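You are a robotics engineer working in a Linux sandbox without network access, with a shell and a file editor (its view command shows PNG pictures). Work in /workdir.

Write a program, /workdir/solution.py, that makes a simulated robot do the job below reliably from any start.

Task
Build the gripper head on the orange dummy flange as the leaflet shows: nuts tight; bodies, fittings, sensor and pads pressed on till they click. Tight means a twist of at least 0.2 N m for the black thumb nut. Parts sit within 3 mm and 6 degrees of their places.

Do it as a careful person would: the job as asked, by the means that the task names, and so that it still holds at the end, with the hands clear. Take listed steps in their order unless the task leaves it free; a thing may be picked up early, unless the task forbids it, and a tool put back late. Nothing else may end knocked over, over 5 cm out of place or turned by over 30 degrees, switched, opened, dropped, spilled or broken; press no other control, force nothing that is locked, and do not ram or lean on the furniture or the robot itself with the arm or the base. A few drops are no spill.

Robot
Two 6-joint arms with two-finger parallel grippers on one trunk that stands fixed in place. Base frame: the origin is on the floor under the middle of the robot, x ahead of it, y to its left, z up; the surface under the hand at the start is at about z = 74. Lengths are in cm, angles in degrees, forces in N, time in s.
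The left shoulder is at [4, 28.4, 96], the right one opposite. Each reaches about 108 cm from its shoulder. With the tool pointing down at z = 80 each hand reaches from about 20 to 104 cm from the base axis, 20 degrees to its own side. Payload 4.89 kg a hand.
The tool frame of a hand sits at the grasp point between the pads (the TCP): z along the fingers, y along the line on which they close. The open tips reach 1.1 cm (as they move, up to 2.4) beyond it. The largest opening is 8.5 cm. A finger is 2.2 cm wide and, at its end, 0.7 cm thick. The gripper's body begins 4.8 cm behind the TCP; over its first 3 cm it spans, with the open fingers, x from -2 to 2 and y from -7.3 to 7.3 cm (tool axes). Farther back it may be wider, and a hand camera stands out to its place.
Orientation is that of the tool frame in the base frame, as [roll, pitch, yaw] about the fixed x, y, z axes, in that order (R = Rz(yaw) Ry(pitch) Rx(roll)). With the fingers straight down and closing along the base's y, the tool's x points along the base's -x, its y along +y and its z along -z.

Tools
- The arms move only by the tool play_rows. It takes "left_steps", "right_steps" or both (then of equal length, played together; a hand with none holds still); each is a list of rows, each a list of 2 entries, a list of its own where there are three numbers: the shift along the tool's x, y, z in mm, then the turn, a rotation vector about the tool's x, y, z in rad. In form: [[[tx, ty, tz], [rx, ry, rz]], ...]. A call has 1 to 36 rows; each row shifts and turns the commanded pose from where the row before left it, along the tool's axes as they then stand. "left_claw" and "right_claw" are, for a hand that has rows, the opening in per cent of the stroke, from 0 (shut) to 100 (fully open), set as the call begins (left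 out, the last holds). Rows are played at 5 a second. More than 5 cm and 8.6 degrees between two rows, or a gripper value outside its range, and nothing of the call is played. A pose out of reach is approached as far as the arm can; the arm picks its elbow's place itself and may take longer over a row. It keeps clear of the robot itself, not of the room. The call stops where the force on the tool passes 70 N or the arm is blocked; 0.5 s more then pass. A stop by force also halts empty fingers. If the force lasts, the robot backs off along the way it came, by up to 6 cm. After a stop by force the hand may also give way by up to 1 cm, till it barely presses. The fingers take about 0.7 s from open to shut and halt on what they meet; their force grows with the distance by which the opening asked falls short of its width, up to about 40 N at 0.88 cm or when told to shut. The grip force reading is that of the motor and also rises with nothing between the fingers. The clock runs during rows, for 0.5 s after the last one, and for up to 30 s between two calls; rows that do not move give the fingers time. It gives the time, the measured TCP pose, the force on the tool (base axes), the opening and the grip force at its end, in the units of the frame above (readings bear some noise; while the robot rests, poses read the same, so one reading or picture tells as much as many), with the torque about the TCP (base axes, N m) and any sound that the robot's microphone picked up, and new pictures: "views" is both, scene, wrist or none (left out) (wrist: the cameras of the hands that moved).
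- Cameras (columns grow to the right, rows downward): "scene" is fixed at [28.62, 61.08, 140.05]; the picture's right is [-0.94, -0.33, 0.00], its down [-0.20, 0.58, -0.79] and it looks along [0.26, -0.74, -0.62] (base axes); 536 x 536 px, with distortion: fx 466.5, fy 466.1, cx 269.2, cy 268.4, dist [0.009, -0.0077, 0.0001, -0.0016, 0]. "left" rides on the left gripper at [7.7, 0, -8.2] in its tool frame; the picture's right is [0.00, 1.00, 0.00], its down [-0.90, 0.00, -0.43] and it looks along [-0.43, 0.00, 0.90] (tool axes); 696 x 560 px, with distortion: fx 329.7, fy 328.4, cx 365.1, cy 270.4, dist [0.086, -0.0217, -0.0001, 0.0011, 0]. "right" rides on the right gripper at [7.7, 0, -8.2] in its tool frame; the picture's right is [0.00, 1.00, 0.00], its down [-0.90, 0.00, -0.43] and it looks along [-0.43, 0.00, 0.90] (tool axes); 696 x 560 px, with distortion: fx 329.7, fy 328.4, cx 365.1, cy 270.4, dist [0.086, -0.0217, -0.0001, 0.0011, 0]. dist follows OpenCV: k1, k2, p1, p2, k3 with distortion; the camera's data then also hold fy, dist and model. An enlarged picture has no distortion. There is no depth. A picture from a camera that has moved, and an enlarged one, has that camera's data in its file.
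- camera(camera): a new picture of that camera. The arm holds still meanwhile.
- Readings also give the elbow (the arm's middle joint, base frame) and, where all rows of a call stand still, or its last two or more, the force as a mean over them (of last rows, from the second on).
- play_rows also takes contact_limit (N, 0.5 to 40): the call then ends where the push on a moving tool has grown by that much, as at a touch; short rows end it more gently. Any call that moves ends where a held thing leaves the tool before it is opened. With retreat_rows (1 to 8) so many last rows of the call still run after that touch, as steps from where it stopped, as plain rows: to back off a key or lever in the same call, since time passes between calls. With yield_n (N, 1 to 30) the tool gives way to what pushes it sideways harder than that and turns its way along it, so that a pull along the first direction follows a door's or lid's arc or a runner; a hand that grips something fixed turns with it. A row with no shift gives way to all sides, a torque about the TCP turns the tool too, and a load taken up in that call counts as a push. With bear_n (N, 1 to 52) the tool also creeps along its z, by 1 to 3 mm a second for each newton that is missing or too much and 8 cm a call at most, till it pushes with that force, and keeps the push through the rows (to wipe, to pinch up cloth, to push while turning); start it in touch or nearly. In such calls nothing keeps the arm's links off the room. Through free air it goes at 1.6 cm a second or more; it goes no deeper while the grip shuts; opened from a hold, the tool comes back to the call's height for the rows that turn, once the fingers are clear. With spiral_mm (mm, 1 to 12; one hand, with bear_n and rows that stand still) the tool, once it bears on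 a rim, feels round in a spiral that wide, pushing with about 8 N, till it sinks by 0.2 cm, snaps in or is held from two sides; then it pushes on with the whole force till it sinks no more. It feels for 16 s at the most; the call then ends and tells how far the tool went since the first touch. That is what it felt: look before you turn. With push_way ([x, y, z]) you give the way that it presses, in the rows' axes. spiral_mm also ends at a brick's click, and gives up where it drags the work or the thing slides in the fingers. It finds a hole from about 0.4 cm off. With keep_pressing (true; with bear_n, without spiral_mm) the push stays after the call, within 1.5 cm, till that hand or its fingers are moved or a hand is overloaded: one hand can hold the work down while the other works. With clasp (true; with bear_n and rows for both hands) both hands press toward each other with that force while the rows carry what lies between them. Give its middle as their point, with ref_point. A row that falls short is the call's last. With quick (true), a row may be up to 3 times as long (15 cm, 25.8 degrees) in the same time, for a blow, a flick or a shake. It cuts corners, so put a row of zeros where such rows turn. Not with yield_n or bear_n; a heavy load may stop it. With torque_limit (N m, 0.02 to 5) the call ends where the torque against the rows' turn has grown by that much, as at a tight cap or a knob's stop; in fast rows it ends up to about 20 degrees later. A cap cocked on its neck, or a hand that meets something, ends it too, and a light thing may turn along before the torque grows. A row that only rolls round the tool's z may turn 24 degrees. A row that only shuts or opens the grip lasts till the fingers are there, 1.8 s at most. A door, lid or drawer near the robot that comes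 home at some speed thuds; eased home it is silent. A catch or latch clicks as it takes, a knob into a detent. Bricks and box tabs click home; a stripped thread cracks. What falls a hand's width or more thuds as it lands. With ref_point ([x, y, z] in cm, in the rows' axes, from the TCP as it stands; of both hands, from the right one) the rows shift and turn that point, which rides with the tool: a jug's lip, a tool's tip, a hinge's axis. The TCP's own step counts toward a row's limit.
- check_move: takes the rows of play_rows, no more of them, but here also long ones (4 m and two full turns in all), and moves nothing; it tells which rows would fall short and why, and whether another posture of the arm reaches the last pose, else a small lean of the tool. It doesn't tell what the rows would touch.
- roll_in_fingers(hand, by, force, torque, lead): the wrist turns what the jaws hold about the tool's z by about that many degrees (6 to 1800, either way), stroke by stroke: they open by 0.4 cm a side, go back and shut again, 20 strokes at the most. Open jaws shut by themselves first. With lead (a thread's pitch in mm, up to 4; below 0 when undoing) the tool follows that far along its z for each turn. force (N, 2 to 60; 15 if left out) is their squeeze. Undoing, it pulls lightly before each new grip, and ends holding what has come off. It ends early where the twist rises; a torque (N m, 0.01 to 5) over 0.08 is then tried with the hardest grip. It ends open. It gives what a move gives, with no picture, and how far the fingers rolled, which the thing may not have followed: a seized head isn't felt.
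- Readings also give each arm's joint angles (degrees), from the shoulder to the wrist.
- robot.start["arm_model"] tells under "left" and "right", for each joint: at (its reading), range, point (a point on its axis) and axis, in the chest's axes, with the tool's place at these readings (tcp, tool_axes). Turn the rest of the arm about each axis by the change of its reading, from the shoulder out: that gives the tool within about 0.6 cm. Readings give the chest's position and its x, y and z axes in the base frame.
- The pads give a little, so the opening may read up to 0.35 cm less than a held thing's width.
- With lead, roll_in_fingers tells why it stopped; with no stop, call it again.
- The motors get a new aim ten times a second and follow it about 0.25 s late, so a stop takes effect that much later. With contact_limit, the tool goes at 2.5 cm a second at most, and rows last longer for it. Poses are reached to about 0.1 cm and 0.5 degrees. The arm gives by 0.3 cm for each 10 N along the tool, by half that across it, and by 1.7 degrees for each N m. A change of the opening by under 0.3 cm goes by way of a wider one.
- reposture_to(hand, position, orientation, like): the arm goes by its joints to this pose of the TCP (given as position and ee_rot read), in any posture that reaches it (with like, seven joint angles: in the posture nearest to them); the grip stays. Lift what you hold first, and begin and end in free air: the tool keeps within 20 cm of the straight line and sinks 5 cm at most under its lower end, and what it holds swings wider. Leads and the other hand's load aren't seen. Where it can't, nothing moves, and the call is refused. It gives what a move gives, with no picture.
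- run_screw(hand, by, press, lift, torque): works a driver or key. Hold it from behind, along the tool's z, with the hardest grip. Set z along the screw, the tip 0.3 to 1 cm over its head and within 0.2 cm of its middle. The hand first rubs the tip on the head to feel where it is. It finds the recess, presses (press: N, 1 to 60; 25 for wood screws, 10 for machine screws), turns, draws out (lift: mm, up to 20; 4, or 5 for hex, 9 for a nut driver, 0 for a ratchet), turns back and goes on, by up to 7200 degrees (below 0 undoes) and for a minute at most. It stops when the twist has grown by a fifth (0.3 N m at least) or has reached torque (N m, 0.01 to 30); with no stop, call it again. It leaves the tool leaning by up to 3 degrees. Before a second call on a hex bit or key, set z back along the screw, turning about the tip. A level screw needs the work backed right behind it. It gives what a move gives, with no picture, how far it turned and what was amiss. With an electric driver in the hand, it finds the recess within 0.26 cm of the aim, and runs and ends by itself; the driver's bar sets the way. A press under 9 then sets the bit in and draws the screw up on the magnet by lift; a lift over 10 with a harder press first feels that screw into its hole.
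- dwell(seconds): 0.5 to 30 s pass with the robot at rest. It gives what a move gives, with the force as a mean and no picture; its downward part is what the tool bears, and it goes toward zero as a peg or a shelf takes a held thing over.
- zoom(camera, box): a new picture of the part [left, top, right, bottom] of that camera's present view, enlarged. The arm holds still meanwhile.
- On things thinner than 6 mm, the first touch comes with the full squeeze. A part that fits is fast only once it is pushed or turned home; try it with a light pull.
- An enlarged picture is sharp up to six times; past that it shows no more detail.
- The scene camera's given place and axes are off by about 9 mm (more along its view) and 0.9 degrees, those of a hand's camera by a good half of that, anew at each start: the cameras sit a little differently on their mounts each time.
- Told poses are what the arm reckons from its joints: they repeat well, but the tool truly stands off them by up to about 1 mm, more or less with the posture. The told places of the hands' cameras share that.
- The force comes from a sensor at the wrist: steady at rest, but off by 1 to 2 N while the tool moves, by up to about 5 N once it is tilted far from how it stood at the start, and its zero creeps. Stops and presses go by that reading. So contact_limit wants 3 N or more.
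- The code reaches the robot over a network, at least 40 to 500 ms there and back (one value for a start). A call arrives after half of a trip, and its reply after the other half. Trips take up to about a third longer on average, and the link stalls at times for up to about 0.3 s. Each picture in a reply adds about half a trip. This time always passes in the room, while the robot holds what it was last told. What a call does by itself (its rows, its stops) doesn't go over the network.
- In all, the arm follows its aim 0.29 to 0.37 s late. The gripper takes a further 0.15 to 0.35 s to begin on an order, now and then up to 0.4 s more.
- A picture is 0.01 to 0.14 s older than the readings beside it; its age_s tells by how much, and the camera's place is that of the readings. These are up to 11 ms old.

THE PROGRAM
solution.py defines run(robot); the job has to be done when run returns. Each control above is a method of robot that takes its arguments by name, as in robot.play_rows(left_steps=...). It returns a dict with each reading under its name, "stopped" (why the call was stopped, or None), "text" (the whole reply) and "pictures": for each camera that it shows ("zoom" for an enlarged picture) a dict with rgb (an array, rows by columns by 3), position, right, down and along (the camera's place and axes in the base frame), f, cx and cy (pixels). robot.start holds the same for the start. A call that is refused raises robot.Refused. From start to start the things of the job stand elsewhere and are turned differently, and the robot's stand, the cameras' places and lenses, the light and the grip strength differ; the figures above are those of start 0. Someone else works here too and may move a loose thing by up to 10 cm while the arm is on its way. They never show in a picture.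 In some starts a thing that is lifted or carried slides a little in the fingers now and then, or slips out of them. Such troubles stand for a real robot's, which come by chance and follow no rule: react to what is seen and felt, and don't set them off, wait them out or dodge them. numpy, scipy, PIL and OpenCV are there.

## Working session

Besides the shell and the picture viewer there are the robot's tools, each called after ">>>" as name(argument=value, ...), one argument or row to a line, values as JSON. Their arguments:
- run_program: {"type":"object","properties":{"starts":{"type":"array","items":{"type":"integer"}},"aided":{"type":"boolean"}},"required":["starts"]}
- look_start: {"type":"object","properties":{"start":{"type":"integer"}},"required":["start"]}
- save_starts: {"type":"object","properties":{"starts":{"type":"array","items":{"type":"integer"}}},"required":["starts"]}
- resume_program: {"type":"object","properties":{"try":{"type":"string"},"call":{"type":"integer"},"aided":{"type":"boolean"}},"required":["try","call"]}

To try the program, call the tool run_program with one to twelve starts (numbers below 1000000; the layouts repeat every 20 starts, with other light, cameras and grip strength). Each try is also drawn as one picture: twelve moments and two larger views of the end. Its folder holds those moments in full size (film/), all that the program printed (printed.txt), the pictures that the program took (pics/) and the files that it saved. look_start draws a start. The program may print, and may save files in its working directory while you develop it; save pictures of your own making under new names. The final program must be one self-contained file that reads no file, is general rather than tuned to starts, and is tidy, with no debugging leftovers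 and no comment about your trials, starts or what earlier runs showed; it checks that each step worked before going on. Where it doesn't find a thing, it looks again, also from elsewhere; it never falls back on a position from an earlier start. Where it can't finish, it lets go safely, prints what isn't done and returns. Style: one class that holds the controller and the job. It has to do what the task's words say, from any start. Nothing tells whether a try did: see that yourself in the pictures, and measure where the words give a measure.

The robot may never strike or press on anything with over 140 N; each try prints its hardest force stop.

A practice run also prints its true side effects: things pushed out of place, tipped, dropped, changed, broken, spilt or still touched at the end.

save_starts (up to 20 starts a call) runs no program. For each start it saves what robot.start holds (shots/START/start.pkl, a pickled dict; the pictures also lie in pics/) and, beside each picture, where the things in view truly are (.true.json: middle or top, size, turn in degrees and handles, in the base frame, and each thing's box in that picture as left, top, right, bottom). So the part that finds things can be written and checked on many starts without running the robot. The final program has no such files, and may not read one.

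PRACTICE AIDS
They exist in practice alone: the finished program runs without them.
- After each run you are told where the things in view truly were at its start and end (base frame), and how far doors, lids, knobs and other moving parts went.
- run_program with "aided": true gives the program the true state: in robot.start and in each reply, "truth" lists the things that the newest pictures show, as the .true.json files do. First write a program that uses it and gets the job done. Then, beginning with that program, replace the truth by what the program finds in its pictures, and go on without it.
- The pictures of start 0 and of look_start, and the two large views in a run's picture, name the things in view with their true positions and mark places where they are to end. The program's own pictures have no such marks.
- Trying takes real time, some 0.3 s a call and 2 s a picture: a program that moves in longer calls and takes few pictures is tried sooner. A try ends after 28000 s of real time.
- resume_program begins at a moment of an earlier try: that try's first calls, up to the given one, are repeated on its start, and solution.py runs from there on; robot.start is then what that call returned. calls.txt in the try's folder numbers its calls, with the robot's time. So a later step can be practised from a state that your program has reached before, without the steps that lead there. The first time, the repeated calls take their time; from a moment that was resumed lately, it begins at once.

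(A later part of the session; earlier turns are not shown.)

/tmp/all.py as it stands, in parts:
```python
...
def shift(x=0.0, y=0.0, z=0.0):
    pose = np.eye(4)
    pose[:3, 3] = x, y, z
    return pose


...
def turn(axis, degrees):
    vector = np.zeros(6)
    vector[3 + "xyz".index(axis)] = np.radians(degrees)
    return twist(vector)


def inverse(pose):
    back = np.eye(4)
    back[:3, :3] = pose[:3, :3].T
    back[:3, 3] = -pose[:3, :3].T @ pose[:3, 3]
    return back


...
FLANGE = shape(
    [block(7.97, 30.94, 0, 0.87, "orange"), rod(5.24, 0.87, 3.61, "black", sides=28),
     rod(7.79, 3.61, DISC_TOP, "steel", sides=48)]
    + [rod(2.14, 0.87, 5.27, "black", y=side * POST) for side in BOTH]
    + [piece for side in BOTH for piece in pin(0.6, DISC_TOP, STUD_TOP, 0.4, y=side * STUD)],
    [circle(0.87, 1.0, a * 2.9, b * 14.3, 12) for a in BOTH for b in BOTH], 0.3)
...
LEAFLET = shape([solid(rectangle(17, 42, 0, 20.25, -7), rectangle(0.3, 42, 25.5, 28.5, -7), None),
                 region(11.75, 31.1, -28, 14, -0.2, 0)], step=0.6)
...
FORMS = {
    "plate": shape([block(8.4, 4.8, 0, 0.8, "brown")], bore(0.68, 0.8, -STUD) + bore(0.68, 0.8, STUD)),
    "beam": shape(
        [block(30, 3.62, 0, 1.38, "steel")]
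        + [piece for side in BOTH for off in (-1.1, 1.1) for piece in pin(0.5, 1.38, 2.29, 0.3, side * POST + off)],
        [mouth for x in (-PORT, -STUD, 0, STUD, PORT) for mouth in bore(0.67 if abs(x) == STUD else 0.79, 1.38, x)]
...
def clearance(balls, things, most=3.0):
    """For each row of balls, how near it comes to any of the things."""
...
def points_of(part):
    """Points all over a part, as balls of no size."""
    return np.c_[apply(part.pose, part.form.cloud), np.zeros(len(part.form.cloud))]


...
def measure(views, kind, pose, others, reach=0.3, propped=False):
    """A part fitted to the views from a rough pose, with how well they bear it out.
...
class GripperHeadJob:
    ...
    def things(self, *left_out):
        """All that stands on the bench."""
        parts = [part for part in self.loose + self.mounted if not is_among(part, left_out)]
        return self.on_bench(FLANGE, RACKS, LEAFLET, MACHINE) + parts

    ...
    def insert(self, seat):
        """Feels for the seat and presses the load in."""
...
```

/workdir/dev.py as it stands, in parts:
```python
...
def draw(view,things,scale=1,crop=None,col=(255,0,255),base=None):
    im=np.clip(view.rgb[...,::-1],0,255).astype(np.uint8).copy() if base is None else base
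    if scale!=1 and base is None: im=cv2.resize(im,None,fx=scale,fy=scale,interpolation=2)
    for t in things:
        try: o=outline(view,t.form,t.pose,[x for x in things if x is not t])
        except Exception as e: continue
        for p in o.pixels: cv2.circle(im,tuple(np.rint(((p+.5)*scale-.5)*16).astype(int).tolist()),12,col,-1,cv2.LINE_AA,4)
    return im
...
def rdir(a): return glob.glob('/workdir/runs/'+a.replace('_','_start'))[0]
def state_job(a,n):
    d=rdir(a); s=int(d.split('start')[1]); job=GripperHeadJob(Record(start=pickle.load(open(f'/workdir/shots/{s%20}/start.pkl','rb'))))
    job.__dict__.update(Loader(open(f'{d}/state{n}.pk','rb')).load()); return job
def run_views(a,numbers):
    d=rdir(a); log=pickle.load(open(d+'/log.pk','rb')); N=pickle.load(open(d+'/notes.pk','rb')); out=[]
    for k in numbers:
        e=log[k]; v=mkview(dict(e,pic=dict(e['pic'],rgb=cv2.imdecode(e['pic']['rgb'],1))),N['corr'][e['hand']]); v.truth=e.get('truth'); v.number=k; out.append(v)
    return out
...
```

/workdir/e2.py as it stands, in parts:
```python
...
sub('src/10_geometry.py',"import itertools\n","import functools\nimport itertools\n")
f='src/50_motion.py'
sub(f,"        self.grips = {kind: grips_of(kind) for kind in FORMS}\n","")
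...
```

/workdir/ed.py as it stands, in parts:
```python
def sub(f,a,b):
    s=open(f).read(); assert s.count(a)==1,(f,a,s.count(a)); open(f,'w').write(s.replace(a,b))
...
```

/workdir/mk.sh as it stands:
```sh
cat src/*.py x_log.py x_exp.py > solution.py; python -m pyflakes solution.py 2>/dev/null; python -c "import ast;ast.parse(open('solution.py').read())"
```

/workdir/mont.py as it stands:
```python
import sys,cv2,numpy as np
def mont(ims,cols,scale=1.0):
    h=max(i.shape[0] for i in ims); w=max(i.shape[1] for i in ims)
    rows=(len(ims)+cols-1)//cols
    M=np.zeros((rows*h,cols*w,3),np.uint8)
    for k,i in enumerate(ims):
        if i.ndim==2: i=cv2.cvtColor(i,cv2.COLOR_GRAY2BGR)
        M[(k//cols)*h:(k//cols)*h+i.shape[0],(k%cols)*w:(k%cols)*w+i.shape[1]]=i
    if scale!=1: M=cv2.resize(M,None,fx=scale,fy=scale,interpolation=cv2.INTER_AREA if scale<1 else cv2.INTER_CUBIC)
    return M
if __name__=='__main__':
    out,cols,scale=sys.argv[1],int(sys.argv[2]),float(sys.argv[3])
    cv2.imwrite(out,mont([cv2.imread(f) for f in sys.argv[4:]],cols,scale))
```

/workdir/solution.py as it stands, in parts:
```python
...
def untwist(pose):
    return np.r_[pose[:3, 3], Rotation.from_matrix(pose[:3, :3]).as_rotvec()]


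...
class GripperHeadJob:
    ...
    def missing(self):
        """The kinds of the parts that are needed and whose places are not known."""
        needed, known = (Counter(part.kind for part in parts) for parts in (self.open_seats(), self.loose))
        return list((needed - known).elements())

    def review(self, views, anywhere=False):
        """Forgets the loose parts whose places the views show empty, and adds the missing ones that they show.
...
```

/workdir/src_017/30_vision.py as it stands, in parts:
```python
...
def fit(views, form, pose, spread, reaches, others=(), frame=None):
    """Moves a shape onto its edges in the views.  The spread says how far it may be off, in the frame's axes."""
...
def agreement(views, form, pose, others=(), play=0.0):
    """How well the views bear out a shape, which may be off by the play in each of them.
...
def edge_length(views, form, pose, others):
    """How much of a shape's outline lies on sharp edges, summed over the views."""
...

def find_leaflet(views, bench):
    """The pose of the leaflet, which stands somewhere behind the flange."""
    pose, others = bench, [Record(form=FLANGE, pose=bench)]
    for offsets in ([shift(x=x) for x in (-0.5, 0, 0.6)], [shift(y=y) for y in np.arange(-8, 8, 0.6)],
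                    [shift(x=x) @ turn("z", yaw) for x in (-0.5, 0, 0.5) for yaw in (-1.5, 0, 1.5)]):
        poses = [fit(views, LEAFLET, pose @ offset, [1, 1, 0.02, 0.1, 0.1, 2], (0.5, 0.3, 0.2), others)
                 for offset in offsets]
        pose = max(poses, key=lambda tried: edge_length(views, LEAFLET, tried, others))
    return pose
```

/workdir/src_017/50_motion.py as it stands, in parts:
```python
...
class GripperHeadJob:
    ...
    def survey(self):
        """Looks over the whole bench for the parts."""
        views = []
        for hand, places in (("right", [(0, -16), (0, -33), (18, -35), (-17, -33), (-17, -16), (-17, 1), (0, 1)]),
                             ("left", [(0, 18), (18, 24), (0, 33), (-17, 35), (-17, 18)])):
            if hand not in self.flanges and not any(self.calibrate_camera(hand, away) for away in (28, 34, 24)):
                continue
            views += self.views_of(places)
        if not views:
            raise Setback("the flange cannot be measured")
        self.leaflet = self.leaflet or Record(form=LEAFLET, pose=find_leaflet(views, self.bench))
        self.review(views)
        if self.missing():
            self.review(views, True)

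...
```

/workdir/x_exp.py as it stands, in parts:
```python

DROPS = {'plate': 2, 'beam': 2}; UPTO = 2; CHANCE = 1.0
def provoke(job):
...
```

```bash
cd /workdir && export OMP_NUM_THREADS=1; python - <<'EOF'
from dev import *
job=state_job('017_113',233); V=run_views('017_113',[89,90,94,99,100])
print(inverse(job.bench)@job.leaflet.pose, job.bench)
p=measure(V[:2],'beam',shift(66,4,75.4)@turn('z',169)@turn('x',180)@shift(*-FORMS['beam'].middle),job.things(),propped=True)
for t in job.things(): print(getattr(t,'kind',''),clearance(points_of(p),[t]))
cv2.imwrite('v/a.png',mont([draw(v,[job.leaflet,p]) for v in V[:2]+V[3:]],2,.9))
EOF
```

```text
[[ 1.    -0.003 -0.005  0.076]
 [ 0.003  1.    -0.006 -0.051]
 [ 0.005  0.006  1.     0.102]
 [ 0.     0.     0.     1.   ]] [[  1.     -0.003   0.     67.017]
 [  0.003   1.      0.    -11.98 ]
 [  0.      0.      1.     74.2  ]
 [  0.      0.      0.      1.   ]]
 0.034604954547622246
 3.0
 -1.0266055141304236
 3.0
body 3.0
jaw 3.0
fitting 3.0
nut 3.0
jaw 3.0
fitting 3.0
pad 3.0
pad 3.0
sensor 3.0
jaw 3.0
nut 3.0
pad 3.0
body 3.0
pad 3.0
jaw 3.0
plate 3.0
```

View /workdir/v/a.png

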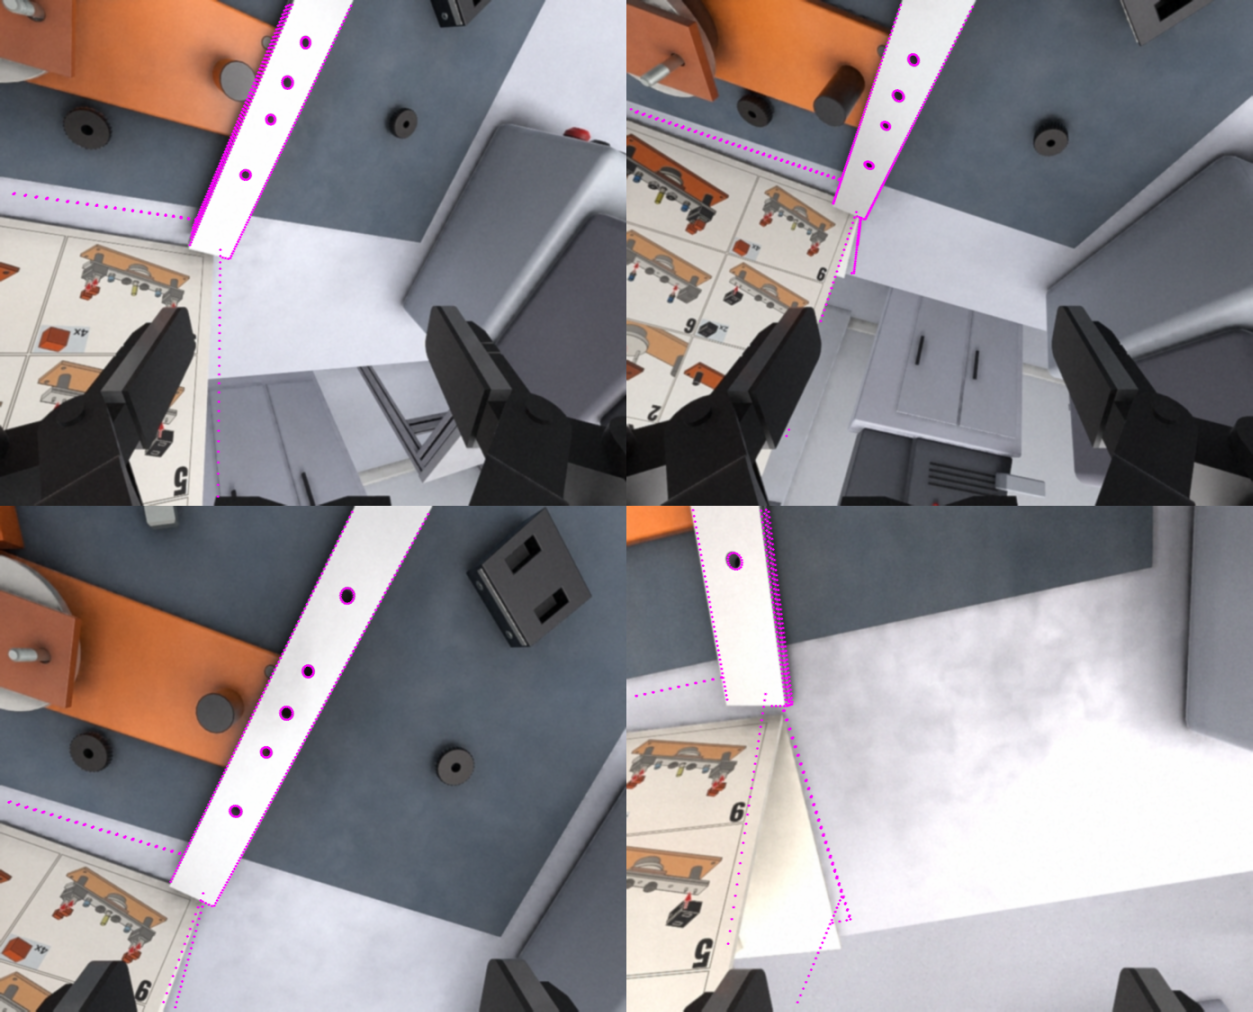

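```bash
cd /workdir && cat > /tmp/e.py <<'EOF'
import sys; sys.path.insert(0,'/workdir')
from ed import *
s=open('src/30_vision.py').read()
s=s[:s.index('def find_leaflet')]+'''def find_leaflet(views, bench, last=None):
    """The leaflet, which stands somewhere behind the flange or, if it has been found before, near that place."""
    def offsets(xs, ys, yaws):
        return [shift(x, y) @ turn("z", yaw) for x, y, yaw in itertools.product(xs, ys, yaws)]

    if last:
        pose, rounds = last.pose, [offsets(np.arange(0, 3, 0.7), [0], range(-6, 7, 2))]
    else:
        pose, rounds = bench, [offsets((-0.5, 0, 0.6), [0], [0]), offsets([0], np.arange(-8, 8, 0.6), [0]),
                               offsets((-0.5, 0, 0.5), [0], (-1.5, 0, 1.5))]
    others = [Record(form=FLANGE, pose=bench)]
    for some in rounds:
        poses = [fit(views, LEAFLET, pose @ offset, [1, 1, 0.02, 0.1, 0.1, 2], (0.5, 0.3, 0.2), others) for offset in some]
        pose = max(poses, key=lambda tried: edge_length(views, LEAFLET, tried, others))
    return Record(form=LEAFLET, pose=pose)
'''
open('src/30_vision.py','w').write(s)
sub('src/50_motion.py','self.leaflet = self.leaflet or Record(form=LEAFLET, pose=find_leaflet(views, self.bench))','self.leaflet = find_leaflet(views, self.bench, self.leaflet)')
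sub('x_exp.py',"DROPS = {'plate': 2, 'beam': 2}; UPTO = 2; CHANCE = 1.0","DROPS = {}; UPTO = 17; CHANCE = 0.4")
EOF
python /tmp/e.py; export OMP_NUM_THREADS=1; N=233 python t_refind.py 017_113
cat > t_host.py <<'EOF'
from dev import *
old={}; exec(''.join(open(f).read() for f in sorted(glob.glob('src_017/*.py'))[:2]),old); OB=old['FORMS']['beam']
for a in ('015_42','015_50','015_51'):
    N=[n for n in pickle.load(open(rdir(a)+'/notes.pk','rb'))['notes'] if n[2]=='beam' and n[0] in('host','held','take','done')]
    V=run_views(a,[n[1] for n in N])
    for n,v in zip(N,V):
        ps=[fit([v],f,n[3],[.3,.3,.06,.3,.3,2],(.3,.2,.12,.08,.06)) for f in (OB,FORMS['beam'])]
        ms=[agreement([v],f,p) for f,p in zip((OB,FORMS['beam']),ps)]
        print(a,n[0],(ps[1]-ps[0])[:3,3],[f'{m.edges:.2f} {m.explained:.2f}' for m in ms])
EOF
python t_host.py
```

```text
017_113 233 ['beam'] stage 7 / 7 [] MISSING ['beam'] 377s
015_42 take [0. 0. 0.] ['0.97 0.99', '0.97 0.99']
015_42 held [0. 0. 0.] ['0.97 0.93', '0.97 0.93']
015_42 held [0. 0. 0.] ['0.97 0.91', '0.97 0.91']
015_42 done [0. 0. 0.] ['0.95 0.94', '0.95 0.94']
015_42 host [ 0.001 -0.    -0.003] ['0.67 0.45', '0.77 0.70']
015_42 host [ 0.002  0.    -0.002] ['0.61 0.40', '0.73 0.71']
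015_42 host [0.043 0.011 0.033] ['0.72 0.47', '0.55 0.65']
015_42 host [ 0.02  -0.001 -0.007] ['0.64 0.44', '0.67 0.76']
015_42 host [0. 0. 0.] ['0.55 0.46', '0.55 0.46']
015_42 host [ 0.028  0.014 -0.013] ['0.36 0.23', '0.38 0.24']
015_42 host [ 0.007 -0.01  -0.01 ] ['0.57 0.43', '0.58 0.55']
015_42 host [0.04  0.021 0.024] ['0.47 0.33', '0.48 0.41']
015_42 host [0. 0. 0.] ['0.75 0.38', '0.75 0.38']
015_42 host [0. 0. 0.] ['0.71 0.33', '0.71 0.33']
015_50 take [0. 0. 0.] ['0.96 0.99', '0.96 0.99']
015_50 held [0. 0. 0.] ['0.98 0.96', '0.98 0.96']
015_50 held [0. 0. 0.] ['0.96 0.97', '0.96 0.97']
015_50 done [0. 0. 0.] ['0.95 0.94', '0.95 0.94']
015_50 host [ 0.     0.    -0.001] ['0.73 0.46', '0.82 0.74']
015_50 host [ 0.002  0.001 -0.001] ['0.61 0.39', '0.71 0.74']
015_50 host [0. 0. 0.] ['0.67 0.71', '0.67 0.71']
015_50 host [0. 0. 0.] ['0.46 0.51', '0.46 0.51']
015_50 host [0. 0. 0.] ['0.46 0.52', '0.46 0.52']
015_50 host [0. 0. 0.] ['0.52 0.46', '0.52 0.46']
015_50 host [ 0.018  0.009 -0.012] ['0.33 0.21', '0.35 0.23']
015_50 host [ 0.001  0.003 -0.003] ['0.54 0.39', '0.59 0.55']
015_50 host [-0.    -0.    -0.001] ['0.53 0.30', '0.61 0.52']
015_50 host [-0.007 -0.003  0.005] ['0.70 0.34', '0.81 0.72']
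015_50 host [-0.018 -0.005  0.006] ['0.73 0.42', '0.82 0.83']
015_50 host [-0.019 -0.005  0.006] ['0.71 0.42', '0.82 0.83']
015_51 take [0. 0. 0.] ['0.98 0.99', '0.98 0.99']
015_51 held [0. 0. 0.] ['0.98 0.94', '0.98 0.94']
015_51 held [0. 0. 0.] ['0.98 0.96', '0.98 0.96']
015_51 done [0. 0. 0.] ['0.95 0.93', '0.95 0.93']
015_51 host [-0.001 -0.    -0.002] ['0.66 0.44', '0.77 0.76']
015_51 host [-0.004 -0.     0.001] ['0.60 0.43', '0.71 0.78']
015_51 host [ 0.003 -0.    -0.002] ['0.79 0.54', '0.85 0.84']
015_51 host [ 0.001 -0.001  0.   ] ['0.69 0.43', '0.79 0.81']
015_51 host [ 0.001  0.004 -0.005] ['0.63 0.33', '0.70 0.62']
015_51 host [-0.001  0.007  0.002] ['0.48 0.29', '0.58 0.52']
015_51 host [ 0.     0.005 -0.004] ['0.53 0.43', '0.58 0.61']
015_51 host [ 0.001  0.001 -0.001] ['0.58 0.31', '0.65 0.53']
015_51 host [0. 0. 0.] ['0.78 0.41', '0.78 0.41']
015_51 host [0. 0. 0.] ['0.78 0.38', '0.78 0.38']
```

```bash
cd /workdir && export OMP_NUM_THREADS=1; python - <<'EOF'
from dev import *
job=state_job('017_113',233); V=run_views('017_113',range(92,104)); t=time.time()
job.leaflet=find_leaflet(V,job.bench,job.leaflet); print(untwist(inverse(job.bench)@job.leaflet.pose),time.time()-t)
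job.review(V); print(job.missing(),time.time()-t); job.review(V,True); print(job.missing(),time.time()-t)
EOF
sh mk.sh; tail -32 solution.py | head -5
```

```text
[ 1.678  0.436  0.184  0.012 -0.007 -0.05 ] 1.139418125152588
[] 33.992140769958496
[] 35.640528202056885
    pickle.dump(LOG.views, open('log.pk', 'wb'))
    pickle.dump(dict(notes=LOG.notes, corr=job.corrections, flanges=job.flanges, bench=job.bench, leaflet=job.leaflet and job.leaflet.pose), open('notes.pk', 'wb'))


DROPS = {}; UPTO = 17; CHANCE = 0.4
```

>>> run_program(
  starts=[43,49,54,55,57,58,59,63,69,60,61,64],
  aided=true,
)

```text
start 43: the program ran to its end; ended at 1117 s after 469 calls; force stops 0; side effects: none; picture: runs/018_start43/film.png
truly, at the start (base frame, cm): brown adapter plate middle [88.5, 14.3, 74.4], turned -41.0 degrees; gripper beam middle [55.5, -11.6, 75.3], turned -82.0 degrees; steel jaw middle [46.9, -31.0, 76.5], turned -6.0 degrees; steel jaw middle [75.8, -20.7, 76.5], turned -57.0 degrees; steel jaw middle [74.0, -28.2, 76.5], turned 113.0 degrees; steel jaw middle [74.9, -36.1, 76.5], turned -75.0 degrees; black thumb nut middle [63.4, 10.6, 74.9], turned 140.0 degrees; black gripper body middle [49.8, 11.8, 75.7], turned -156.0 degrees; blue air fitting middle [45.8, -22.5, 76.1], turned -61.0 degrees; orange finger pad middle [51.5, -43.7, 75.3], turned 55.0 degrees; orange finger pad middle [74.0, -47.3, 75.3], turned 14.0 degrees; black thumb nut middle [69.3, 16.4, 74.9], turned 19.0 degrees; black gripper body middle [52.6, 32.8, 75.5], turned 38.0 degrees; blue air fitting middle [60.7, -52.8, 76.1], turned 67.0 degrees; orange finger pad middle [66.6, -33.8, 75.3], turned -48.0 degrees; orange finger pad middle [42.3, -32.8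, 75.3], turned -48.0 degrees
truly, at the end (base frame, cm): brown adapter plate middle [67.0, -11.9, 79.2], turned -90.0 degrees; gripper beam middle [67.0, -12.0, 80.7], turned -90.0 degrees; steel jaw middle [68.6, -24.3, 84.9], turned 90.0 degrees; steel jaw middle [65.4, 0.2, 84.9], turned 90.0 degrees; steel jaw middle [68.7, 0.2, 84.9], turned 90.0 degrees; steel jaw middle [65.4, -24.3, 84.9], turned -90.0 degrees; black thumb nut middle [67.0, -14.8, 81.7], turned 103.0 degrees; black gripper body middle [67.0, -24.2, 82.5], turned 90.0 degrees; blue air fitting middle [67.0, -19.4, 81.9], turned -15.0 degrees; orange finger pad middle [68.6, -24.3, 86.5], turned 90.0 degrees; orange finger pad middle [65.4, 0.2, 86.5], turned 91.0 degrees; black thumb nut middle [67.0, -9.2, 81.7], turned -16.0 degrees; black gripper body middle [67.0, 0.2, 82.5], turned 90.0 degrees; blue air fitting middle [67.0, -4.6, 81.9], turned -175.0 degrees; orange finger pad middle [68.7, 0.2, 86.5], turned -90.0 degrees; orange finger pad middle [65.4, -24.3, 86.5], turned -90.0 degrees
mounted 17 clicks 9 calls 469 cpu 136

start 49: the program ran to its end; ended at 1224 s after 545 calls; force stops 0; side effects: none; picture: runs/018_start49/film.png
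truly, at the start (base frame, cm): brown adapter plate middle [54.3, 26.6, 74.6], turned 128.0 degrees; gripper beam middle [56.7, -9.9, 75.3], turned -56.0 degrees; steel jaw middle [91.8, -48.8, 76.3], turned -118.0 degrees; steel jaw middle [60.6, -35.3, 76.5], turned 49.0 degrees; steel jaw middle [51.2, -29.4, 76.5], turned -71.0 degrees; steel jaw middle [79.2, -14.4, 76.5], turned 51.0 degrees; black thumb nut middle [90.0, 9.2, 74.7], turned -34.0 degrees; black gripper body middle [61.8, 10.9, 75.7], turned -137.0 degrees; blue air fitting middle [56.8, -28.7, 76.1], turned 16.0 degrees; orange finger pad middle [48.5, -37.9, 75.3], turned 31.0 degrees; orange finger pad middle [71.8, -51.5, 75.3], turned 58.0 degrees; black thumb nut middle [72.9, 11.5, 74.9], turned 90.0 degrees; black gripper body middle [52.2, 16.4, 75.7], turned 137.0 degrees; blue air fitting middle [80.4, -28.9, 76.1], turned -31.0 degrees; orange finger pad middle [64.0, -27.0, 75.3], turned 4.0 degrees; orange finger pad middle [70.7, -31.4, 75.3], turned -4.0 degrees
truly, at the end (base frame, cm): brown adapter plate middle [72.1, -12.0, 79.2], turned 90.0 degrees; gripper beam middle [72.0, -12.0, 80.7], turned -90.0 degrees; steel jaw middle [70.4, 0.3, 84.9], turned -90.0 degrees; steel jaw middle [70.5, -24.1, 84.9], turned 91.0 degrees; steel jaw middle [73.7, -24.2, 84.9], turned -90.0 degrees; steel jaw middle [73.5, 0.2, 84.9], turned 90.0 degrees; black thumb nut middle [72.0, -9.2, 81.7], turned -39.0 degrees; black gripper body middle [72.0, 0.2, 82.5], turned -90.0 degrees; blue air fitting middle [72.0, -19.4, 81.9], turned 75.0 degrees; orange finger pad middle [73.7, -24.2, 86.5], turned 90.0 degrees; orange finger pad middle [73.5, 0.2, 86.5], turned 90.0 degrees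; black thumb nut middle [72.0, -14.8, 81.7], turned 16.0 degrees; black gripper body middle [72.0, -24.2, 82.5], turned 90.0 degrees; blue air fitting middle [72.0, -4.6, 81.9], turned 26.0 degrees; orange finger pad middle [70.5, -24.1, 86.5], turned 91.0 degrees; orange finger pad middle [70.4, 0.3, 86.5], turned -90.0 degrees
62 beam the fingers did not close on the part
mounted 17 clicks 9 calls 545 cpu 175

start 54: the program ran to its end; ended at 1061 s after 425 calls; force stops 0; side effects: none; picture: runs/018_start54/film.png
truly, at the start (base frame, cm): brown adapter plate middle [31.7, 18.1, 74.6], turned -177.0 degrees; gripper beam middle [32.9, -3.9, 75.3], turned -96.0 degrees; steel jaw middle [29.0, -33.0, 76.5], turned 156.0 degrees; steel jaw middle [32.5, -25.4, 76.5], turned -80.0 degrees; steel jaw middle [42.3, -22.9, 76.5], turned -110.0 degrees; steel jaw middle [31.4, -39.2, 76.5], turned -144.0 degrees; black gripper body middle [45.1, 23.6, 75.7], turned 62.0 degrees; blue air fitting middle [26.7, -28.5, 76.1], turned -92.0 degrees; orange finger pad middle [33.7, -30.8, 75.3], turned 146.0 degrees; orange finger pad middle [53.1, -20.0, 75.3], turned 92.0 degrees; black gripper body middle [43.7, 8.8, 75.7], turned -142.0 degrees; blue air fitting middle [27.1, -38.5, 76.1], turned 32.0 degrees; orange finger pad middle [54.0, -30.7, 75.3], turned -69.0 degrees; orange finger pad middle [43.4, -46.3, 75.3], turned 90.0 degrees; yellow sensor middle [41.0, -52.0, 77.3], turned -5.0 degrees; leaflet middle [67.8, -19.6, 87.3], turned -90.0 degrees
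truly, at the end (base frame, cm): brown adapter plate middle [47.0, -12.0, 79.2], turned 90.0 degrees; gripper beam middle [47.0, -12.0, 80.7], turned -90.0 degrees; steel jaw middle [48.6, 0.2, 84.9], turned -90.0 degrees; steel jaw middle [48.5, -24.2, 84.9], turned -90.0 degrees; steel jaw middle [45.4, -24.2, 84.9], turned -90.0 degrees; steel jaw middle [45.4, 0.2, 84.9], turned 91.0 degrees; black thumb nut middle [47.0, -9.2, 81.7], turned 151.0 degrees; black gripper body middle [47.0, 0.2, 82.5], turned 90.0 degrees; blue air fitting middle [47.0, -19.4, 81.9], turned -88.0 degrees; orange finger pad middle [48.6, 0.2, 86.5], turned 90.0 degrees; orange finger pad middle [45.4, 0.2, 86.5], turned 91.0 degrees; black thumb nut middle [47.0, -14.8, 81.7], turned 43.0 degrees; black gripper body middle [47.0, -24.2, 82.5], turned 90.0 degrees; blue air fitting middle [47.0, -4.6, 81.9], turned 3.0 degrees; orange finger pad middle [48.5, -24.2, 86.5], turned -90.0 degrees; orange finger pad middle [45.4, -24.2, 86.5], turned 90.0 degrees
368 pad there is no way to carry the part
mounted 17 clicks 9 calls 425 cpu 112

start 55: the program ran to its end; ended at 948 s after 416 calls; force stops 0; side effects: none; picture: runs/018_start55/film.png
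truly, at the start (base frame, cm): brown adapter plate middle [51.6, 15.7, 74.6], turned -118.0 degrees; gripper beam middle [48.4, -11.7, 75.3], turned -89.0 degrees; steel jaw middle [54.3, -29.6, 76.5], turned 66.0 degrees; steel jaw middle [53.9, -11.8, 76.5], turned 53.0 degrees; steel jaw middle [45.6, -33.0, 76.5], turned 47.0 degrees; steel jaw middle [43.1, -25.4, 76.5], turned 93.0 degrees; black thumb nut middle [41.6, 3.8, 74.9], turned 144.0 degrees; black gripper body middle [55.1, -3.2, 75.7], turned 5.0 degrees; blue air fitting middle [50.5, -34.4, 76.1], turned -58.0 degrees; orange finger pad middle [72.4, -46.0, 75.3], turned -175.0 degrees; orange finger pad middle [50.6, -43.9, 75.3], turned 148.0 degrees; black thumb nut middle [35.9, 14.5, 74.8], turned -1.0 degrees; black gripper body middle [66.1, 13.5, 75.7], turned -161.0 degrees; blue air fitting middle [70.4, -39.1, 76.1], turned -150.0 degrees; orange finger pad middle [40.4, -47.0, 75.3], turned 144.0 degrees; orange finger pad middle [47.3, -48.5, 75.3], turned 139.0 degrees
truly, at the end (base frame, cm): brown adapter plate middle [62.0, -12.0, 79.2], turned 90.0 degrees; gripper beam middle [62.0, -12.0, 80.7], turned -90.0 degrees; steel jaw middle [60.4, -24.2, 84.9], turned 90.0 degrees; steel jaw middle [63.6, 0.2, 84.9], turned 89.0 degrees; steel jaw middle [60.5, 0.2, 84.9], turned 90.0 degrees; steel jaw middle [63.6, -24.2, 84.9], turned 90.0 degrees; black thumb nut middle [62.0, -14.8, 81.7], turned 93.0 degrees; black gripper body middle [62.0, 0.2, 82.5], turned 90.0 degrees; blue air fitting middle [62.0, -19.4, 81.9], turned 16.0 degrees; orange finger pad middle [60.5, 0.2, 86.5], turned -91.0 degrees; orange finger pad middle [63.6, -24.2, 86.5], turned 90.0 degrees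; black thumb nut middle [62.0, -9.2, 81.7], turned -53.0 degrees; black gripper body middle [61.9, -24.2, 82.5], turned 90.0 degrees; blue air fitting middle [62.0, -4.6, 81.9], turned -75.0 degrees; orange finger pad middle [60.4, -24.2, 86.5], turned 90.0 degrees; orange finger pad middle [63.6, 0.2, 86.5], turned 89.0 degrees
mounted 17 clicks 9 calls 416 cpu 117

start 57: the program ran to its end; ended at 965 s after 432 calls; force stops 0; side effects: none; picture: runs/018_start57/film.png
truly, at the start (base frame, cm): brown adapter plate middle [57.7, 2.6, 74.6], turned -38.0 degrees; gripper beam middle [50.3, -20.9, 75.3], turned -94.0 degrees; steel jaw middle [74.1, -31.8, 76.5], turned -137.0 degrees; steel jaw middle [43.5, -55.2, 76.5], turned 110.0 degrees; steel jaw middle [50.5, -43.6, 76.5], turned 141.0 degrees; steel jaw middle [74.0, -51.3, 76.5], turned -107.0 degrees; black thumb nut middle [74.0, -6.0, 74.9], turned 82.0 degrees; black gripper body middle [70.1, 9.4, 75.7], turned -37.0 degrees; blue air fitting middle [55.8, -51.8, 76.1], turned -79.0 degrees; orange finger pad middle [43.6, -31.0, 75.3], turned -114.0 degrees; orange finger pad middle [44.7, -17.8, 75.3], turned -118.0 degrees; black thumb nut middle [46.6, 3.6, 74.9], turned 144.0 degrees; black gripper body middle [56.1, 14.0, 75.7], turned 136.0 degrees; blue air fitting middle [52.7, -56.1, 76.1], turned -75.0 degrees; orange finger pad middle [59.2, -16.1, 75.3], turned 99.0 degrees; orange finger pad middle [57.6, -39.3, 75.3], turned 103.0 degrees
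truly, at the end (base frame, cm): brown adapter plate middle [67.0, -22.0, 79.2], turned -90.0 degrees; gripper beam middle [67.0, -22.0, 80.7], turned -90.0 degrees; steel jaw middle [65.4, -9.8, 84.9], turned 91.0 degrees; steel jaw middle [68.6, -9.8, 84.9], turned -90.0 degrees; steel jaw middle [68.6, -34.3, 84.9], turned 90.0 degrees; steel jaw middle [65.4, -34.2, 84.9], turned -90.0 degrees; black thumb nut middle [67.0, -24.8, 81.7], turned 50.0 degrees; black gripper body middle [67.0, -9.8, 82.5], turned -90.0 degrees; blue air fitting middle [67.0, -14.6, 81.9], turned 0.0 degrees; orange finger pad middle [68.6, -34.3, 86.5], turned -90.0 degrees; orange finger pad middle [68.6, -9.8, 86.5], turned -90.0 degrees; black thumb nut middle [67.0, -19.2, 81.7], turned 109.0 degrees; black gripper body middle [66.9, -34.2, 82.5], turned 90.0 degrees; blue air fitting middle [67.0, -29.4, 81.9], turned -101.0 degrees; orange finger pad middle [65.4, -9.8, 86.5], turned 91.0 degrees; orange finger pad middle [65.4, -34.2, 86.5], turned 91.0 degrees
mounted 17 clicks 9 calls 432 cpu 99

start 58: the program ran to its end; ended at 957 s after 413 calls; force stops 0; side effects: none; picture: runs/018_start58/film.png
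truly, at the start (base frame, cm): brown adapter plate middle [78.4, 9.5, 74.6], turned -169.0 degrees; gripper beam middle [62.0, -18.4, 75.3], turned -89.0 degrees; steel jaw middle [55.0, -33.5, 76.5], turned -138.0 degrees; steel jaw middle [60.6, -45.6, 76.5], turned -134.0 degrees; steel jaw middle [70.0, -30.3, 76.5], turned -112.0 degrees; steel jaw middle [91.2, -53.5, 76.3], turned 28.0 degrees; black thumb nut middle [68.1, -5.6, 74.9], turned -29.0 degrees; black gripper body middle [69.5, -14.2, 75.7], turned -172.0 degrees; blue air fitting middle [64.2, -51.8, 76.1], turned 159.0 degrees; orange finger pad middle [86.7, -49.1, 75.3], turned 89.0 degrees; orange finger pad middle [65.5, -41.6, 75.3], turned 166.0 degrees; black thumb nut middle [83.3, -9.7, 74.9], turned 27.0 degrees; black gripper body middle [67.6, 23.4, 75.6], turned 10.0 degrees; blue air fitting middle [85.3, -43.4, 76.1], turned 6.0 degrees; orange finger pad middle [65.8, -45.5, 75.3], turned -58.0 degrees; orange finger pad middle [68.6, -54.5, 75.3], turned -44.0 degrees
truly, at the end (base frame, cm): brown adapter plate middle [77.0, -17.1, 79.2], turned -90.0 degrees; gripper beam middle [77.0, -16.9, 80.7], turned -90.0 degrees; steel jaw middle [78.5, -4.7, 84.9], turned -90.0 degrees; steel jaw middle [75.4, -29.1, 84.9], turned -89.0 degrees; steel jaw middle [78.7, -29.2, 84.9], turned -90.0 degrees; steel jaw middle [75.4, -4.7, 84.9], turned 90.0 degrees; black thumb nut middle [77.0, -19.8, 81.7], turned -65.0 degrees; black gripper body middle [77.0, -29.1, 82.5], turned 90.0 degrees; blue air fitting middle [77.0, -9.5, 81.9], turned -119.0 degrees; orange finger pad middle [78.5, -4.7, 86.5], turned -89.0 degrees; orange finger pad middle [78.7, -29.2, 86.5], turned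 90.0 degrees; black thumb nut middle [77.0, -14.2, 81.7], turned 19.0 degrees; black gripper body middle [77.0, -4.7, 82.5], turned 90.0 degrees; blue air fitting middle [77.0, -24.3, 81.9], turned 75.0 degrees; orange finger pad middle [75.4, -29.1, 86.5], turned -90.0 degrees; orange finger pad middle [75.4, -4.7, 86.5], turned 90.0 degrees
64 beam there is no way to carry the part
mounted 17 clicks 9 calls 413 cpu 97

start 59: the program ran to its end; ended at 1002 s after 411 calls; force stops 0; side effects: none; picture: runs/018_start59/film.png
truly, at the start (base frame, cm): brown adapter plate middle [45.1, 14.5, 74.6], turned 48.0 degrees; gripper beam middle [41.5, -11.7, 75.3], turned 68.0 degrees; steel jaw middle [68.8, -29.6, 76.5], turned -89.0 degrees; steel jaw middle [49.2, -51.9, 76.5], turned -29.0 degrees; steel jaw middle [41.7, -35.2, 76.5], turned 73.0 degrees; steel jaw middle [49.2, -33.9, 76.5], turned -168.0 degrees; black thumb nut middle [69.4, -11.6, 74.9], turned -14.0 degrees; black gripper body middle [64.9, 3.8, 75.7], turned -71.0 degrees; blue air fitting middle [41.8, -43.1, 76.1], turned -160.0 degrees; orange finger pad middle [51.9, -19.6, 75.3], turned 127.0 degrees; orange finger pad middle [51.8, -13.0, 75.3], turned 143.0 degrees; black thumb nut middle [52.6, -5.1, 74.9], turned -76.0 degrees; black gripper body middle [60.4, 15.5, 75.7], turned 158.0 degrees; blue air fitting middle [54.2, -33.8, 76.1], turned -136.0 degrees; orange finger pad middle [79.2, -48.5, 75.1], turned -18.0 degrees; orange finger pad middle [42.2, -50.1, 75.3], turned 154.0 degrees
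truly, at the end (base frame, cm): brown adapter plate middle [62.1, -17.0, 79.2], turned -90.0 degrees; gripper beam middle [62.1, -17.0, 80.7], turned 90.0 degrees; steel jaw middle [63.7, -29.2, 84.9], turned -90.0 degrees; steel jaw middle [60.5, -29.1, 84.9], turned -90.0 degrees; steel jaw middle [60.5, -4.8, 84.9], turned 90.0 degrees; steel jaw middle [63.7, -4.8, 84.9], turned -90.0 degrees; black thumb nut middle [62.0, -19.8, 81.7], turned -33.0 degrees; black gripper body middle [62.1, -4.8, 82.5], turned -90.0 degrees; blue air fitting middle [62.1, -9.6, 81.9], turned -75.0 degrees; orange finger pad middle [63.7, -29.2, 86.5], turned 90.0 degrees; orange finger pad middle [60.5, -29.1, 86.5], turned 91.0 degrees; black thumb nut middle [62.0, -14.2, 81.7], turned -115.0 degrees; black gripper body middle [62.0, -29.2, 82.5], turned 90.0 degrees; blue air fitting middle [62.0, -24.4, 81.9], turned -72.0 degrees; orange finger pad middle [60.5, -4.8, 86.5], turned -89.0 degrees; orange finger pad middle [63.7, -4.8, 86.5], turned -89.0 degrees
mounted 17 clicks 9 calls 411 cpu 102

start 63: the program ran to its end; ended at 1205 s after 456 calls; force stops 0; side effects: none; picture: runs/018_start63/film.png
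truly, at the start (base frame, cm): brown adapter plate middle [88.5, 14.3, 74.4], turned -41.0 degrees; gripper beam middle [55.5, -11.6, 75.3], turned -82.0 degrees; steel jaw middle [46.9, -31.0, 76.5], turned -6.0 degrees; steel jaw middle [75.8, -20.7, 76.5], turned -57.0 degrees; steel jaw middle [74.0, -28.2, 76.5], turned 113.0 degrees; steel jaw middle [74.9, -36.1, 76.5], turned -75.0 degrees; black thumb nut middle [63.4, 10.6, 74.9], turned 140.0 degrees; black gripper body middle [49.8, 11.8, 75.7], turned -156.0 degrees; blue air fitting middle [45.8, -22.5, 76.1], turned -61.0 degrees; orange finger pad middle [51.5, -43.7, 75.3], turned 55.0 degrees; orange finger pad middle [74.0, -47.3, 75.3], turned 14.0 degrees; black thumb nut middle [69.3, 16.4, 74.9], turned 19.0 degrees; black gripper body middle [52.6, 32.8, 75.5], turned 38.0 degrees; blue air fitting middle [60.7, -52.8, 76.1], turned 67.0 degrees; orange finger pad middle [66.6, -33.8, 75.3], turned -48.0 degrees; orange finger pad middle [42.3, -32.8, 75.3], turned -48.0 degrees
truly, at the end (base frame, cm): brown adapter plate middle [66.9, -12.1, 79.2], turned 90.0 degrees; gripper beam middle [67.0, -12.0, 80.7], turned -90.0 degrees; steel jaw middle [68.7, -24.1, 84.9], turned 90.0 degrees; steel jaw middle [68.6, 0.2, 84.9], turned 90.0 degrees; steel jaw middle [65.4, 0.2, 84.9], turned 90.0 degrees; steel jaw middle [65.5, -24.2, 84.9], turned -89.0 degrees; black thumb nut middle [67.0, -14.8, 81.7], turned 100.0 degrees; black gripper body middle [67.1, -24.2, 82.5], turned 91.0 degrees; blue air fitting middle [67.1, -19.4, 81.9], turned -16.0 degrees; orange finger pad middle [68.7, -24.1, 86.5], turned 90.0 degrees; orange finger pad middle [65.4, 0.2, 86.5], turned 90.0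 degrees; black thumb nut middle [67.0, -9.2, 81.7], turned -18.0 degrees; black gripper body middle [67.0, 0.2, 82.5], turned 90.0 degrees; blue air fitting middle [67.0, -4.6, 81.9], turned -179.0 degrees; orange finger pad middle [68.6, 0.2, 86.5], turned -90.0 degrees; orange finger pad middle [65.5, -24.2, 86.5], turned -89.0 degrees
mounted 17 clicks 9 calls 456 cpu 124

start 69: the program ran to its end; ended at 1004 s after 416 calls; force stops 0; side effects: none; picture: runs/018_start69/film.png
truly, at the start (base frame, cm): brown adapter plate middle [54.3, 26.6, 74.6], turned 128.0 degrees; gripper beam middle [56.7, -9.9, 75.3], turned -56.0 degrees; steel jaw middle [91.8, -48.8, 76.3], turned -118.0 degrees; steel jaw middle [60.6, -35.3, 76.5], turned 49.0 degrees; steel jaw middle [51.2, -29.4, 76.5], turned -71.0 degrees; steel jaw middle [79.2, -14.4, 76.5], turned 51.0 degrees; black thumb nut middle [90.0, 9.2, 74.7], turned -34.0 degrees; black gripper body middle [61.8, 10.9, 75.7], turned -137.0 degrees; blue air fitting middle [56.8, -28.7, 76.1], turned 16.0 degrees; orange finger pad middle [48.5, -37.9, 75.3], turned 31.0 degrees; orange finger pad middle [71.8, -51.5, 75.3], turned 58.0 degrees; black thumb nut middle [72.9, 11.5, 74.9], turned 90.0 degrees; black gripper body middle [52.2, 16.4, 75.7], turned 137.0 degrees; blue air fitting middle [80.4, -28.9, 76.1], turned -31.0 degrees; orange finger pad middle [64.0, -27.0, 75.3], turned 4.0 degrees; orange finger pad middle [70.7, -31.4, 75.3], turned -4.0 degrees
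truly, at the end (base frame, cm): brown adapter plate middle [72.1, -11.9, 79.2], turned 90.0 degrees; gripper beam middle [72.0, -12.0, 80.7], turned -90.0 degrees; steel jaw middle [70.4, 0.2, 84.9], turned -90.0 degrees; steel jaw middle [70.4, -24.2, 84.9], turned 90.0 degrees; steel jaw middle [73.6, -24.2, 84.9], turned -90.0 degrees; steel jaw middle [73.5, 0.2, 84.9], turned -90.0 degrees; black thumb nut middle [72.0, -9.2, 81.7], turned -43.0 degrees; black gripper body middle [72.0, 0.2, 82.5], turned -90.0 degrees; blue air fitting middle [72.0, -19.4, 81.9], turned 75.0 degrees; orange finger pad middle [73.6, -24.2, 86.5], turned 90.0 degrees; orange finger pad middle [73.5, 0.2, 86.5], turned 90.0 degrees; black thumb nut middle [72.0, -14.8, 81.7], turned 50.0 degrees; black gripper body middle [72.0, -24.2, 82.5], turned 90.0 degrees; blue air fitting middle [72.0, -4.6, 81.9], turned 32.0 degrees; orange finger pad middle [70.4, -24.2, 86.5], turned 90.0 degrees; orange finger pad middle [70.4, 0.2, 86.5], turned -90.0 degrees
mounted 17 clicks 9 calls 416 cpu 120

start 60: the program ran to its end; ended at 989 s after 426 calls; force stops 0; side effects: none; picture: runs/018_start60/film.png
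truly, at the start (base frame, cm): brown adapter plate middle [62.3, 13.3, 74.6], turned -90.0 degrees; gripper beam middle [43.6, -7.2, 75.3], turned 70.0 degrees; steel jaw middle [49.9, -42.2, 76.5], turned -103.0 degrees; steel jaw middle [42.7, -31.4, 76.5], turned -115.0 degrees; steel jaw middle [54.8, -18.3, 76.5], turned -74.0 degrees; steel jaw middle [47.7, -30.4, 76.5], turned 169.0 degrees; black thumb nut middle [39.7, 19.2, 74.9], turned 64.0 degrees; black gripper body middle [49.6, 17.4, 75.7], turned -6.0 degrees; blue air fitting middle [84.5, -43.5, 75.9], turned -142.0 degrees; orange finger pad middle [69.3, -9.0, 75.3], turned 48.0 degrees; orange finger pad middle [52.1, -24.6, 75.3], turned 15.0 degrees; black thumb nut middle [55.1, 3.6, 74.9], turned 54.0 degrees; black gripper body middle [77.7, 14.6, 75.5], turned -171.0 degrees; blue air fitting middle [77.5, -40.2, 75.9], turned 85.0 degrees; orange finger pad middle [46.8, -49.3, 75.3], turned 66.0 degrees; orange finger pad middle [70.7, -40.4, 75.3], turned 41.0 degrees
truly, at the end (base frame, cm): brown adapter plate middle [62.0, -12.1, 79.2], turned -90.0 degrees; gripper beam middle [62.0, -12.0, 80.7], turned 90.0 degrees; steel jaw middle [63.6, -24.1, 84.9], turned -90.0 degrees; steel jaw middle [63.6, 0.3, 84.9], turned -90.0 degrees; steel jaw middle [60.4, -24.1, 84.9], turned -90.0 degrees; steel jaw middle [60.4, 0.2, 84.9], turned -90.0 degrees; black thumb nut middle [62.0, -9.2, 81.7], turned 27.0 degrees; black gripper body middle [62.0, -24.2, 82.5], turned -90.0 degrees; blue air fitting middle [62.0, -4.6, 81.9], turned -85.0 degrees; orange finger pad middle [63.6, 0.3, 86.5], turned 90.0 degrees; orange finger pad middle [60.4, -24.1, 86.5], turned 90.0 degrees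; black thumb nut middle [62.0, -14.8, 81.7], turned 39.0 degrees; black gripper body middle [62.0, 0.2, 82.5], turned -90.0 degrees; blue air fitting middle [62.0, -19.4, 81.9], turned -160.0 degrees; orange finger pad middle [60.4, 0.2, 86.5], turned 90.0 degrees; orange finger pad middle [63.6, -24.1, 86.5], turned 90.0 degrees
mounted 17 clicks 9 calls 426 cpu 123

start 61: the program ran to its end; ended at 1038 s after 403 calls; force stops 0; side effects: none; picture: runs/018_start61/film.png
truly, at the start (base frame, cm): brown adapter plate middle [69.6, 15.7, 74.6], turned -89.0 degrees; gripper beam middle [56.1, -12.1, 75.3], turned -91.0 degrees; steel jaw middle [53.6, -40.5, 76.5], turned 26.0 degrees; steel jaw middle [62.7, -48.9, 76.5], turned -45.0 degrees; steel jaw middle [52.3, -30.8, 76.5], turned -124.0 degrees; steel jaw middle [61.9, -17.7, 76.5], turned 77.0 degrees; black thumb nut middle [61.9, 9.4, 74.9], turned 151.0 degrees; black gripper body middle [51.8, 13.0, 75.7], turned 164.0 degrees; blue air fitting middle [51.8, -46.6, 76.1], turned 34.0 degrees; orange finger pad middle [64.6, -1.6, 75.3], turned 100.0 degrees; orange finger pad middle [66.6, -6.5, 75.3], turned -110.0 degrees; black thumb nut middle [58.5, 20.6, 74.9], turned -117.0 degrees; black gripper body middle [48.9, -6.6, 75.7], turned -158.0 degrees; blue air fitting middle [52.9, -54.5, 75.9], turned -53.0 degrees; orange finger pad middle [63.5, -29.4, 75.3], turned 63.0 degrees; orange finger pad middle [46.3, -37.7, 75.2], turned 1.0 degrees
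truly, at the end (base frame, cm): brown adapter plate middle [72.0, -12.0, 79.2], turned -90.0 degrees; gripper beam middle [72.0, -12.0, 80.7], turned -90.0 degrees; steel jaw middle [73.6, 0.2, 84.9], turned 90.0 degrees; steel jaw middle [70.4, 0.2, 84.9], turned 90.0 degrees; steel jaw middle [70.4, -24.3, 84.9], turned -90.0 degrees; steel jaw middle [73.6, -24.3, 84.9], turned 90.0 degrees; black thumb nut middle [72.0, -14.8, 81.7], turned 115.0 degrees; black gripper body middle [72.0, -24.2, 82.5], turned 90.0 degrees; blue air fitting middle [72.0, -19.4, 81.9], turned 57.0 degrees; orange finger pad middle [73.6, 0.2, 86.5], turned 90.0 degrees; orange finger pad middle [70.4, 0.2, 86.5], turned -90.0 degrees; black thumb nut middle [72.0, -9.2, 81.7], turned -169.0 degrees; black gripper body middle [72.0, 0.2, 82.5], turned -90.0 degrees; blue air fitting middle [72.0, -4.6, 81.9], turned 58.0 degrees; orange finger pad middle [73.6, -24.3, 86.5], turned 90.0 degrees; orange finger pad middle [70.4, -24.3, 86.5], turned 90.0 degrees
mounted 17 clicks 9 calls 403 cpu 112

start 64: the program ran to its end; ended at 1177 s after 459 calls; force stops 0; side effects: none; picture: runs/018_start64/film.png
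truly, at the start (base frame, cm): brown adapter plate middle [68.6, 2.9, 74.6], turned 66.0 degrees; gripper beam middle [56.8, -29.5, 75.3], turned -99.0 degrees; steel jaw middle [46.0, -29.0, 76.5], turned -150.0 degrees; steel jaw middle [55.9, -60.6, 76.5], turned -76.0 degrees; steel jaw middle [45.7, -46.4, 76.5], turned -78.0 degrees; steel jaw middle [66.3, -46.6, 76.5], turned 158.0 degrees; black thumb nut middle [58.1, -10.5, 74.9], turned -44.0 degrees; black gripper body middle [46.5, -4.1, 75.7], turned 30.0 degrees; blue air fitting middle [73.8, -13.2, 76.1], turned 128.0 degrees; orange finger pad middle [48.7, -57.5, 75.3], turned 53.0 degrees; orange finger pad middle [45.7, -53.3, 75.3], turned -2.0 degrees; black thumb nut middle [54.5, 9.8, 74.9], turned -18.0 degrees; black gripper body middle [58.3, 2.8, 75.7], turned 64.0 degrees; blue air fitting middle [76.0, -22.5, 76.1], turned -173.0 degrees; orange finger pad middle [54.0, -54.6, 75.3], turned 163.0 degrees; orange finger pad middle [47.7, -41.6, 75.3], turned 164.0 degrees
truly, at the end (base frame, cm): brown adapter plate middle [67.0, -22.1, 79.2], turned 90.0 degrees; gripper beam middle [66.9, -22.0, 80.7], turned 90.0 degrees; steel jaw middle [68.6, -9.8, 84.9], turned -90.0 degrees; steel jaw middle [65.4, -9.8, 84.9], turned 90.0 degrees; steel jaw middle [65.4, -34.2, 84.9], turned -91.0 degrees; steel jaw middle [68.6, -34.2, 84.9], turned 91.0 degrees; black thumb nut middle [67.0, -19.2, 81.7], turned -64.0 degrees; black gripper body middle [66.9, -9.8, 82.5], turned 90.0 degrees; blue air fitting middle [66.9, -14.6, 81.9], turned -178.0 degrees; orange finger pad middle [68.6, -34.2, 86.5], turned 91.0 degrees; orange finger pad middle [65.4, -34.2, 86.5], turned 90.0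 degrees; black thumb nut middle [67.0, -24.8, 81.7], turned -68.0 degrees; black gripper body middle [66.9, -34.2, 82.5], turned 90.0 degrees; blue air fitting middle [66.9, -29.4, 81.9], turned 122.0 degrees; orange finger pad middle [68.6, -9.8, 86.5], turned -90.0 degrees; orange finger pad middle [65.4, -9.8, 86.5], turned -90.0 degrees
mounted 17 clicks 9 calls 459 cpu 147
```

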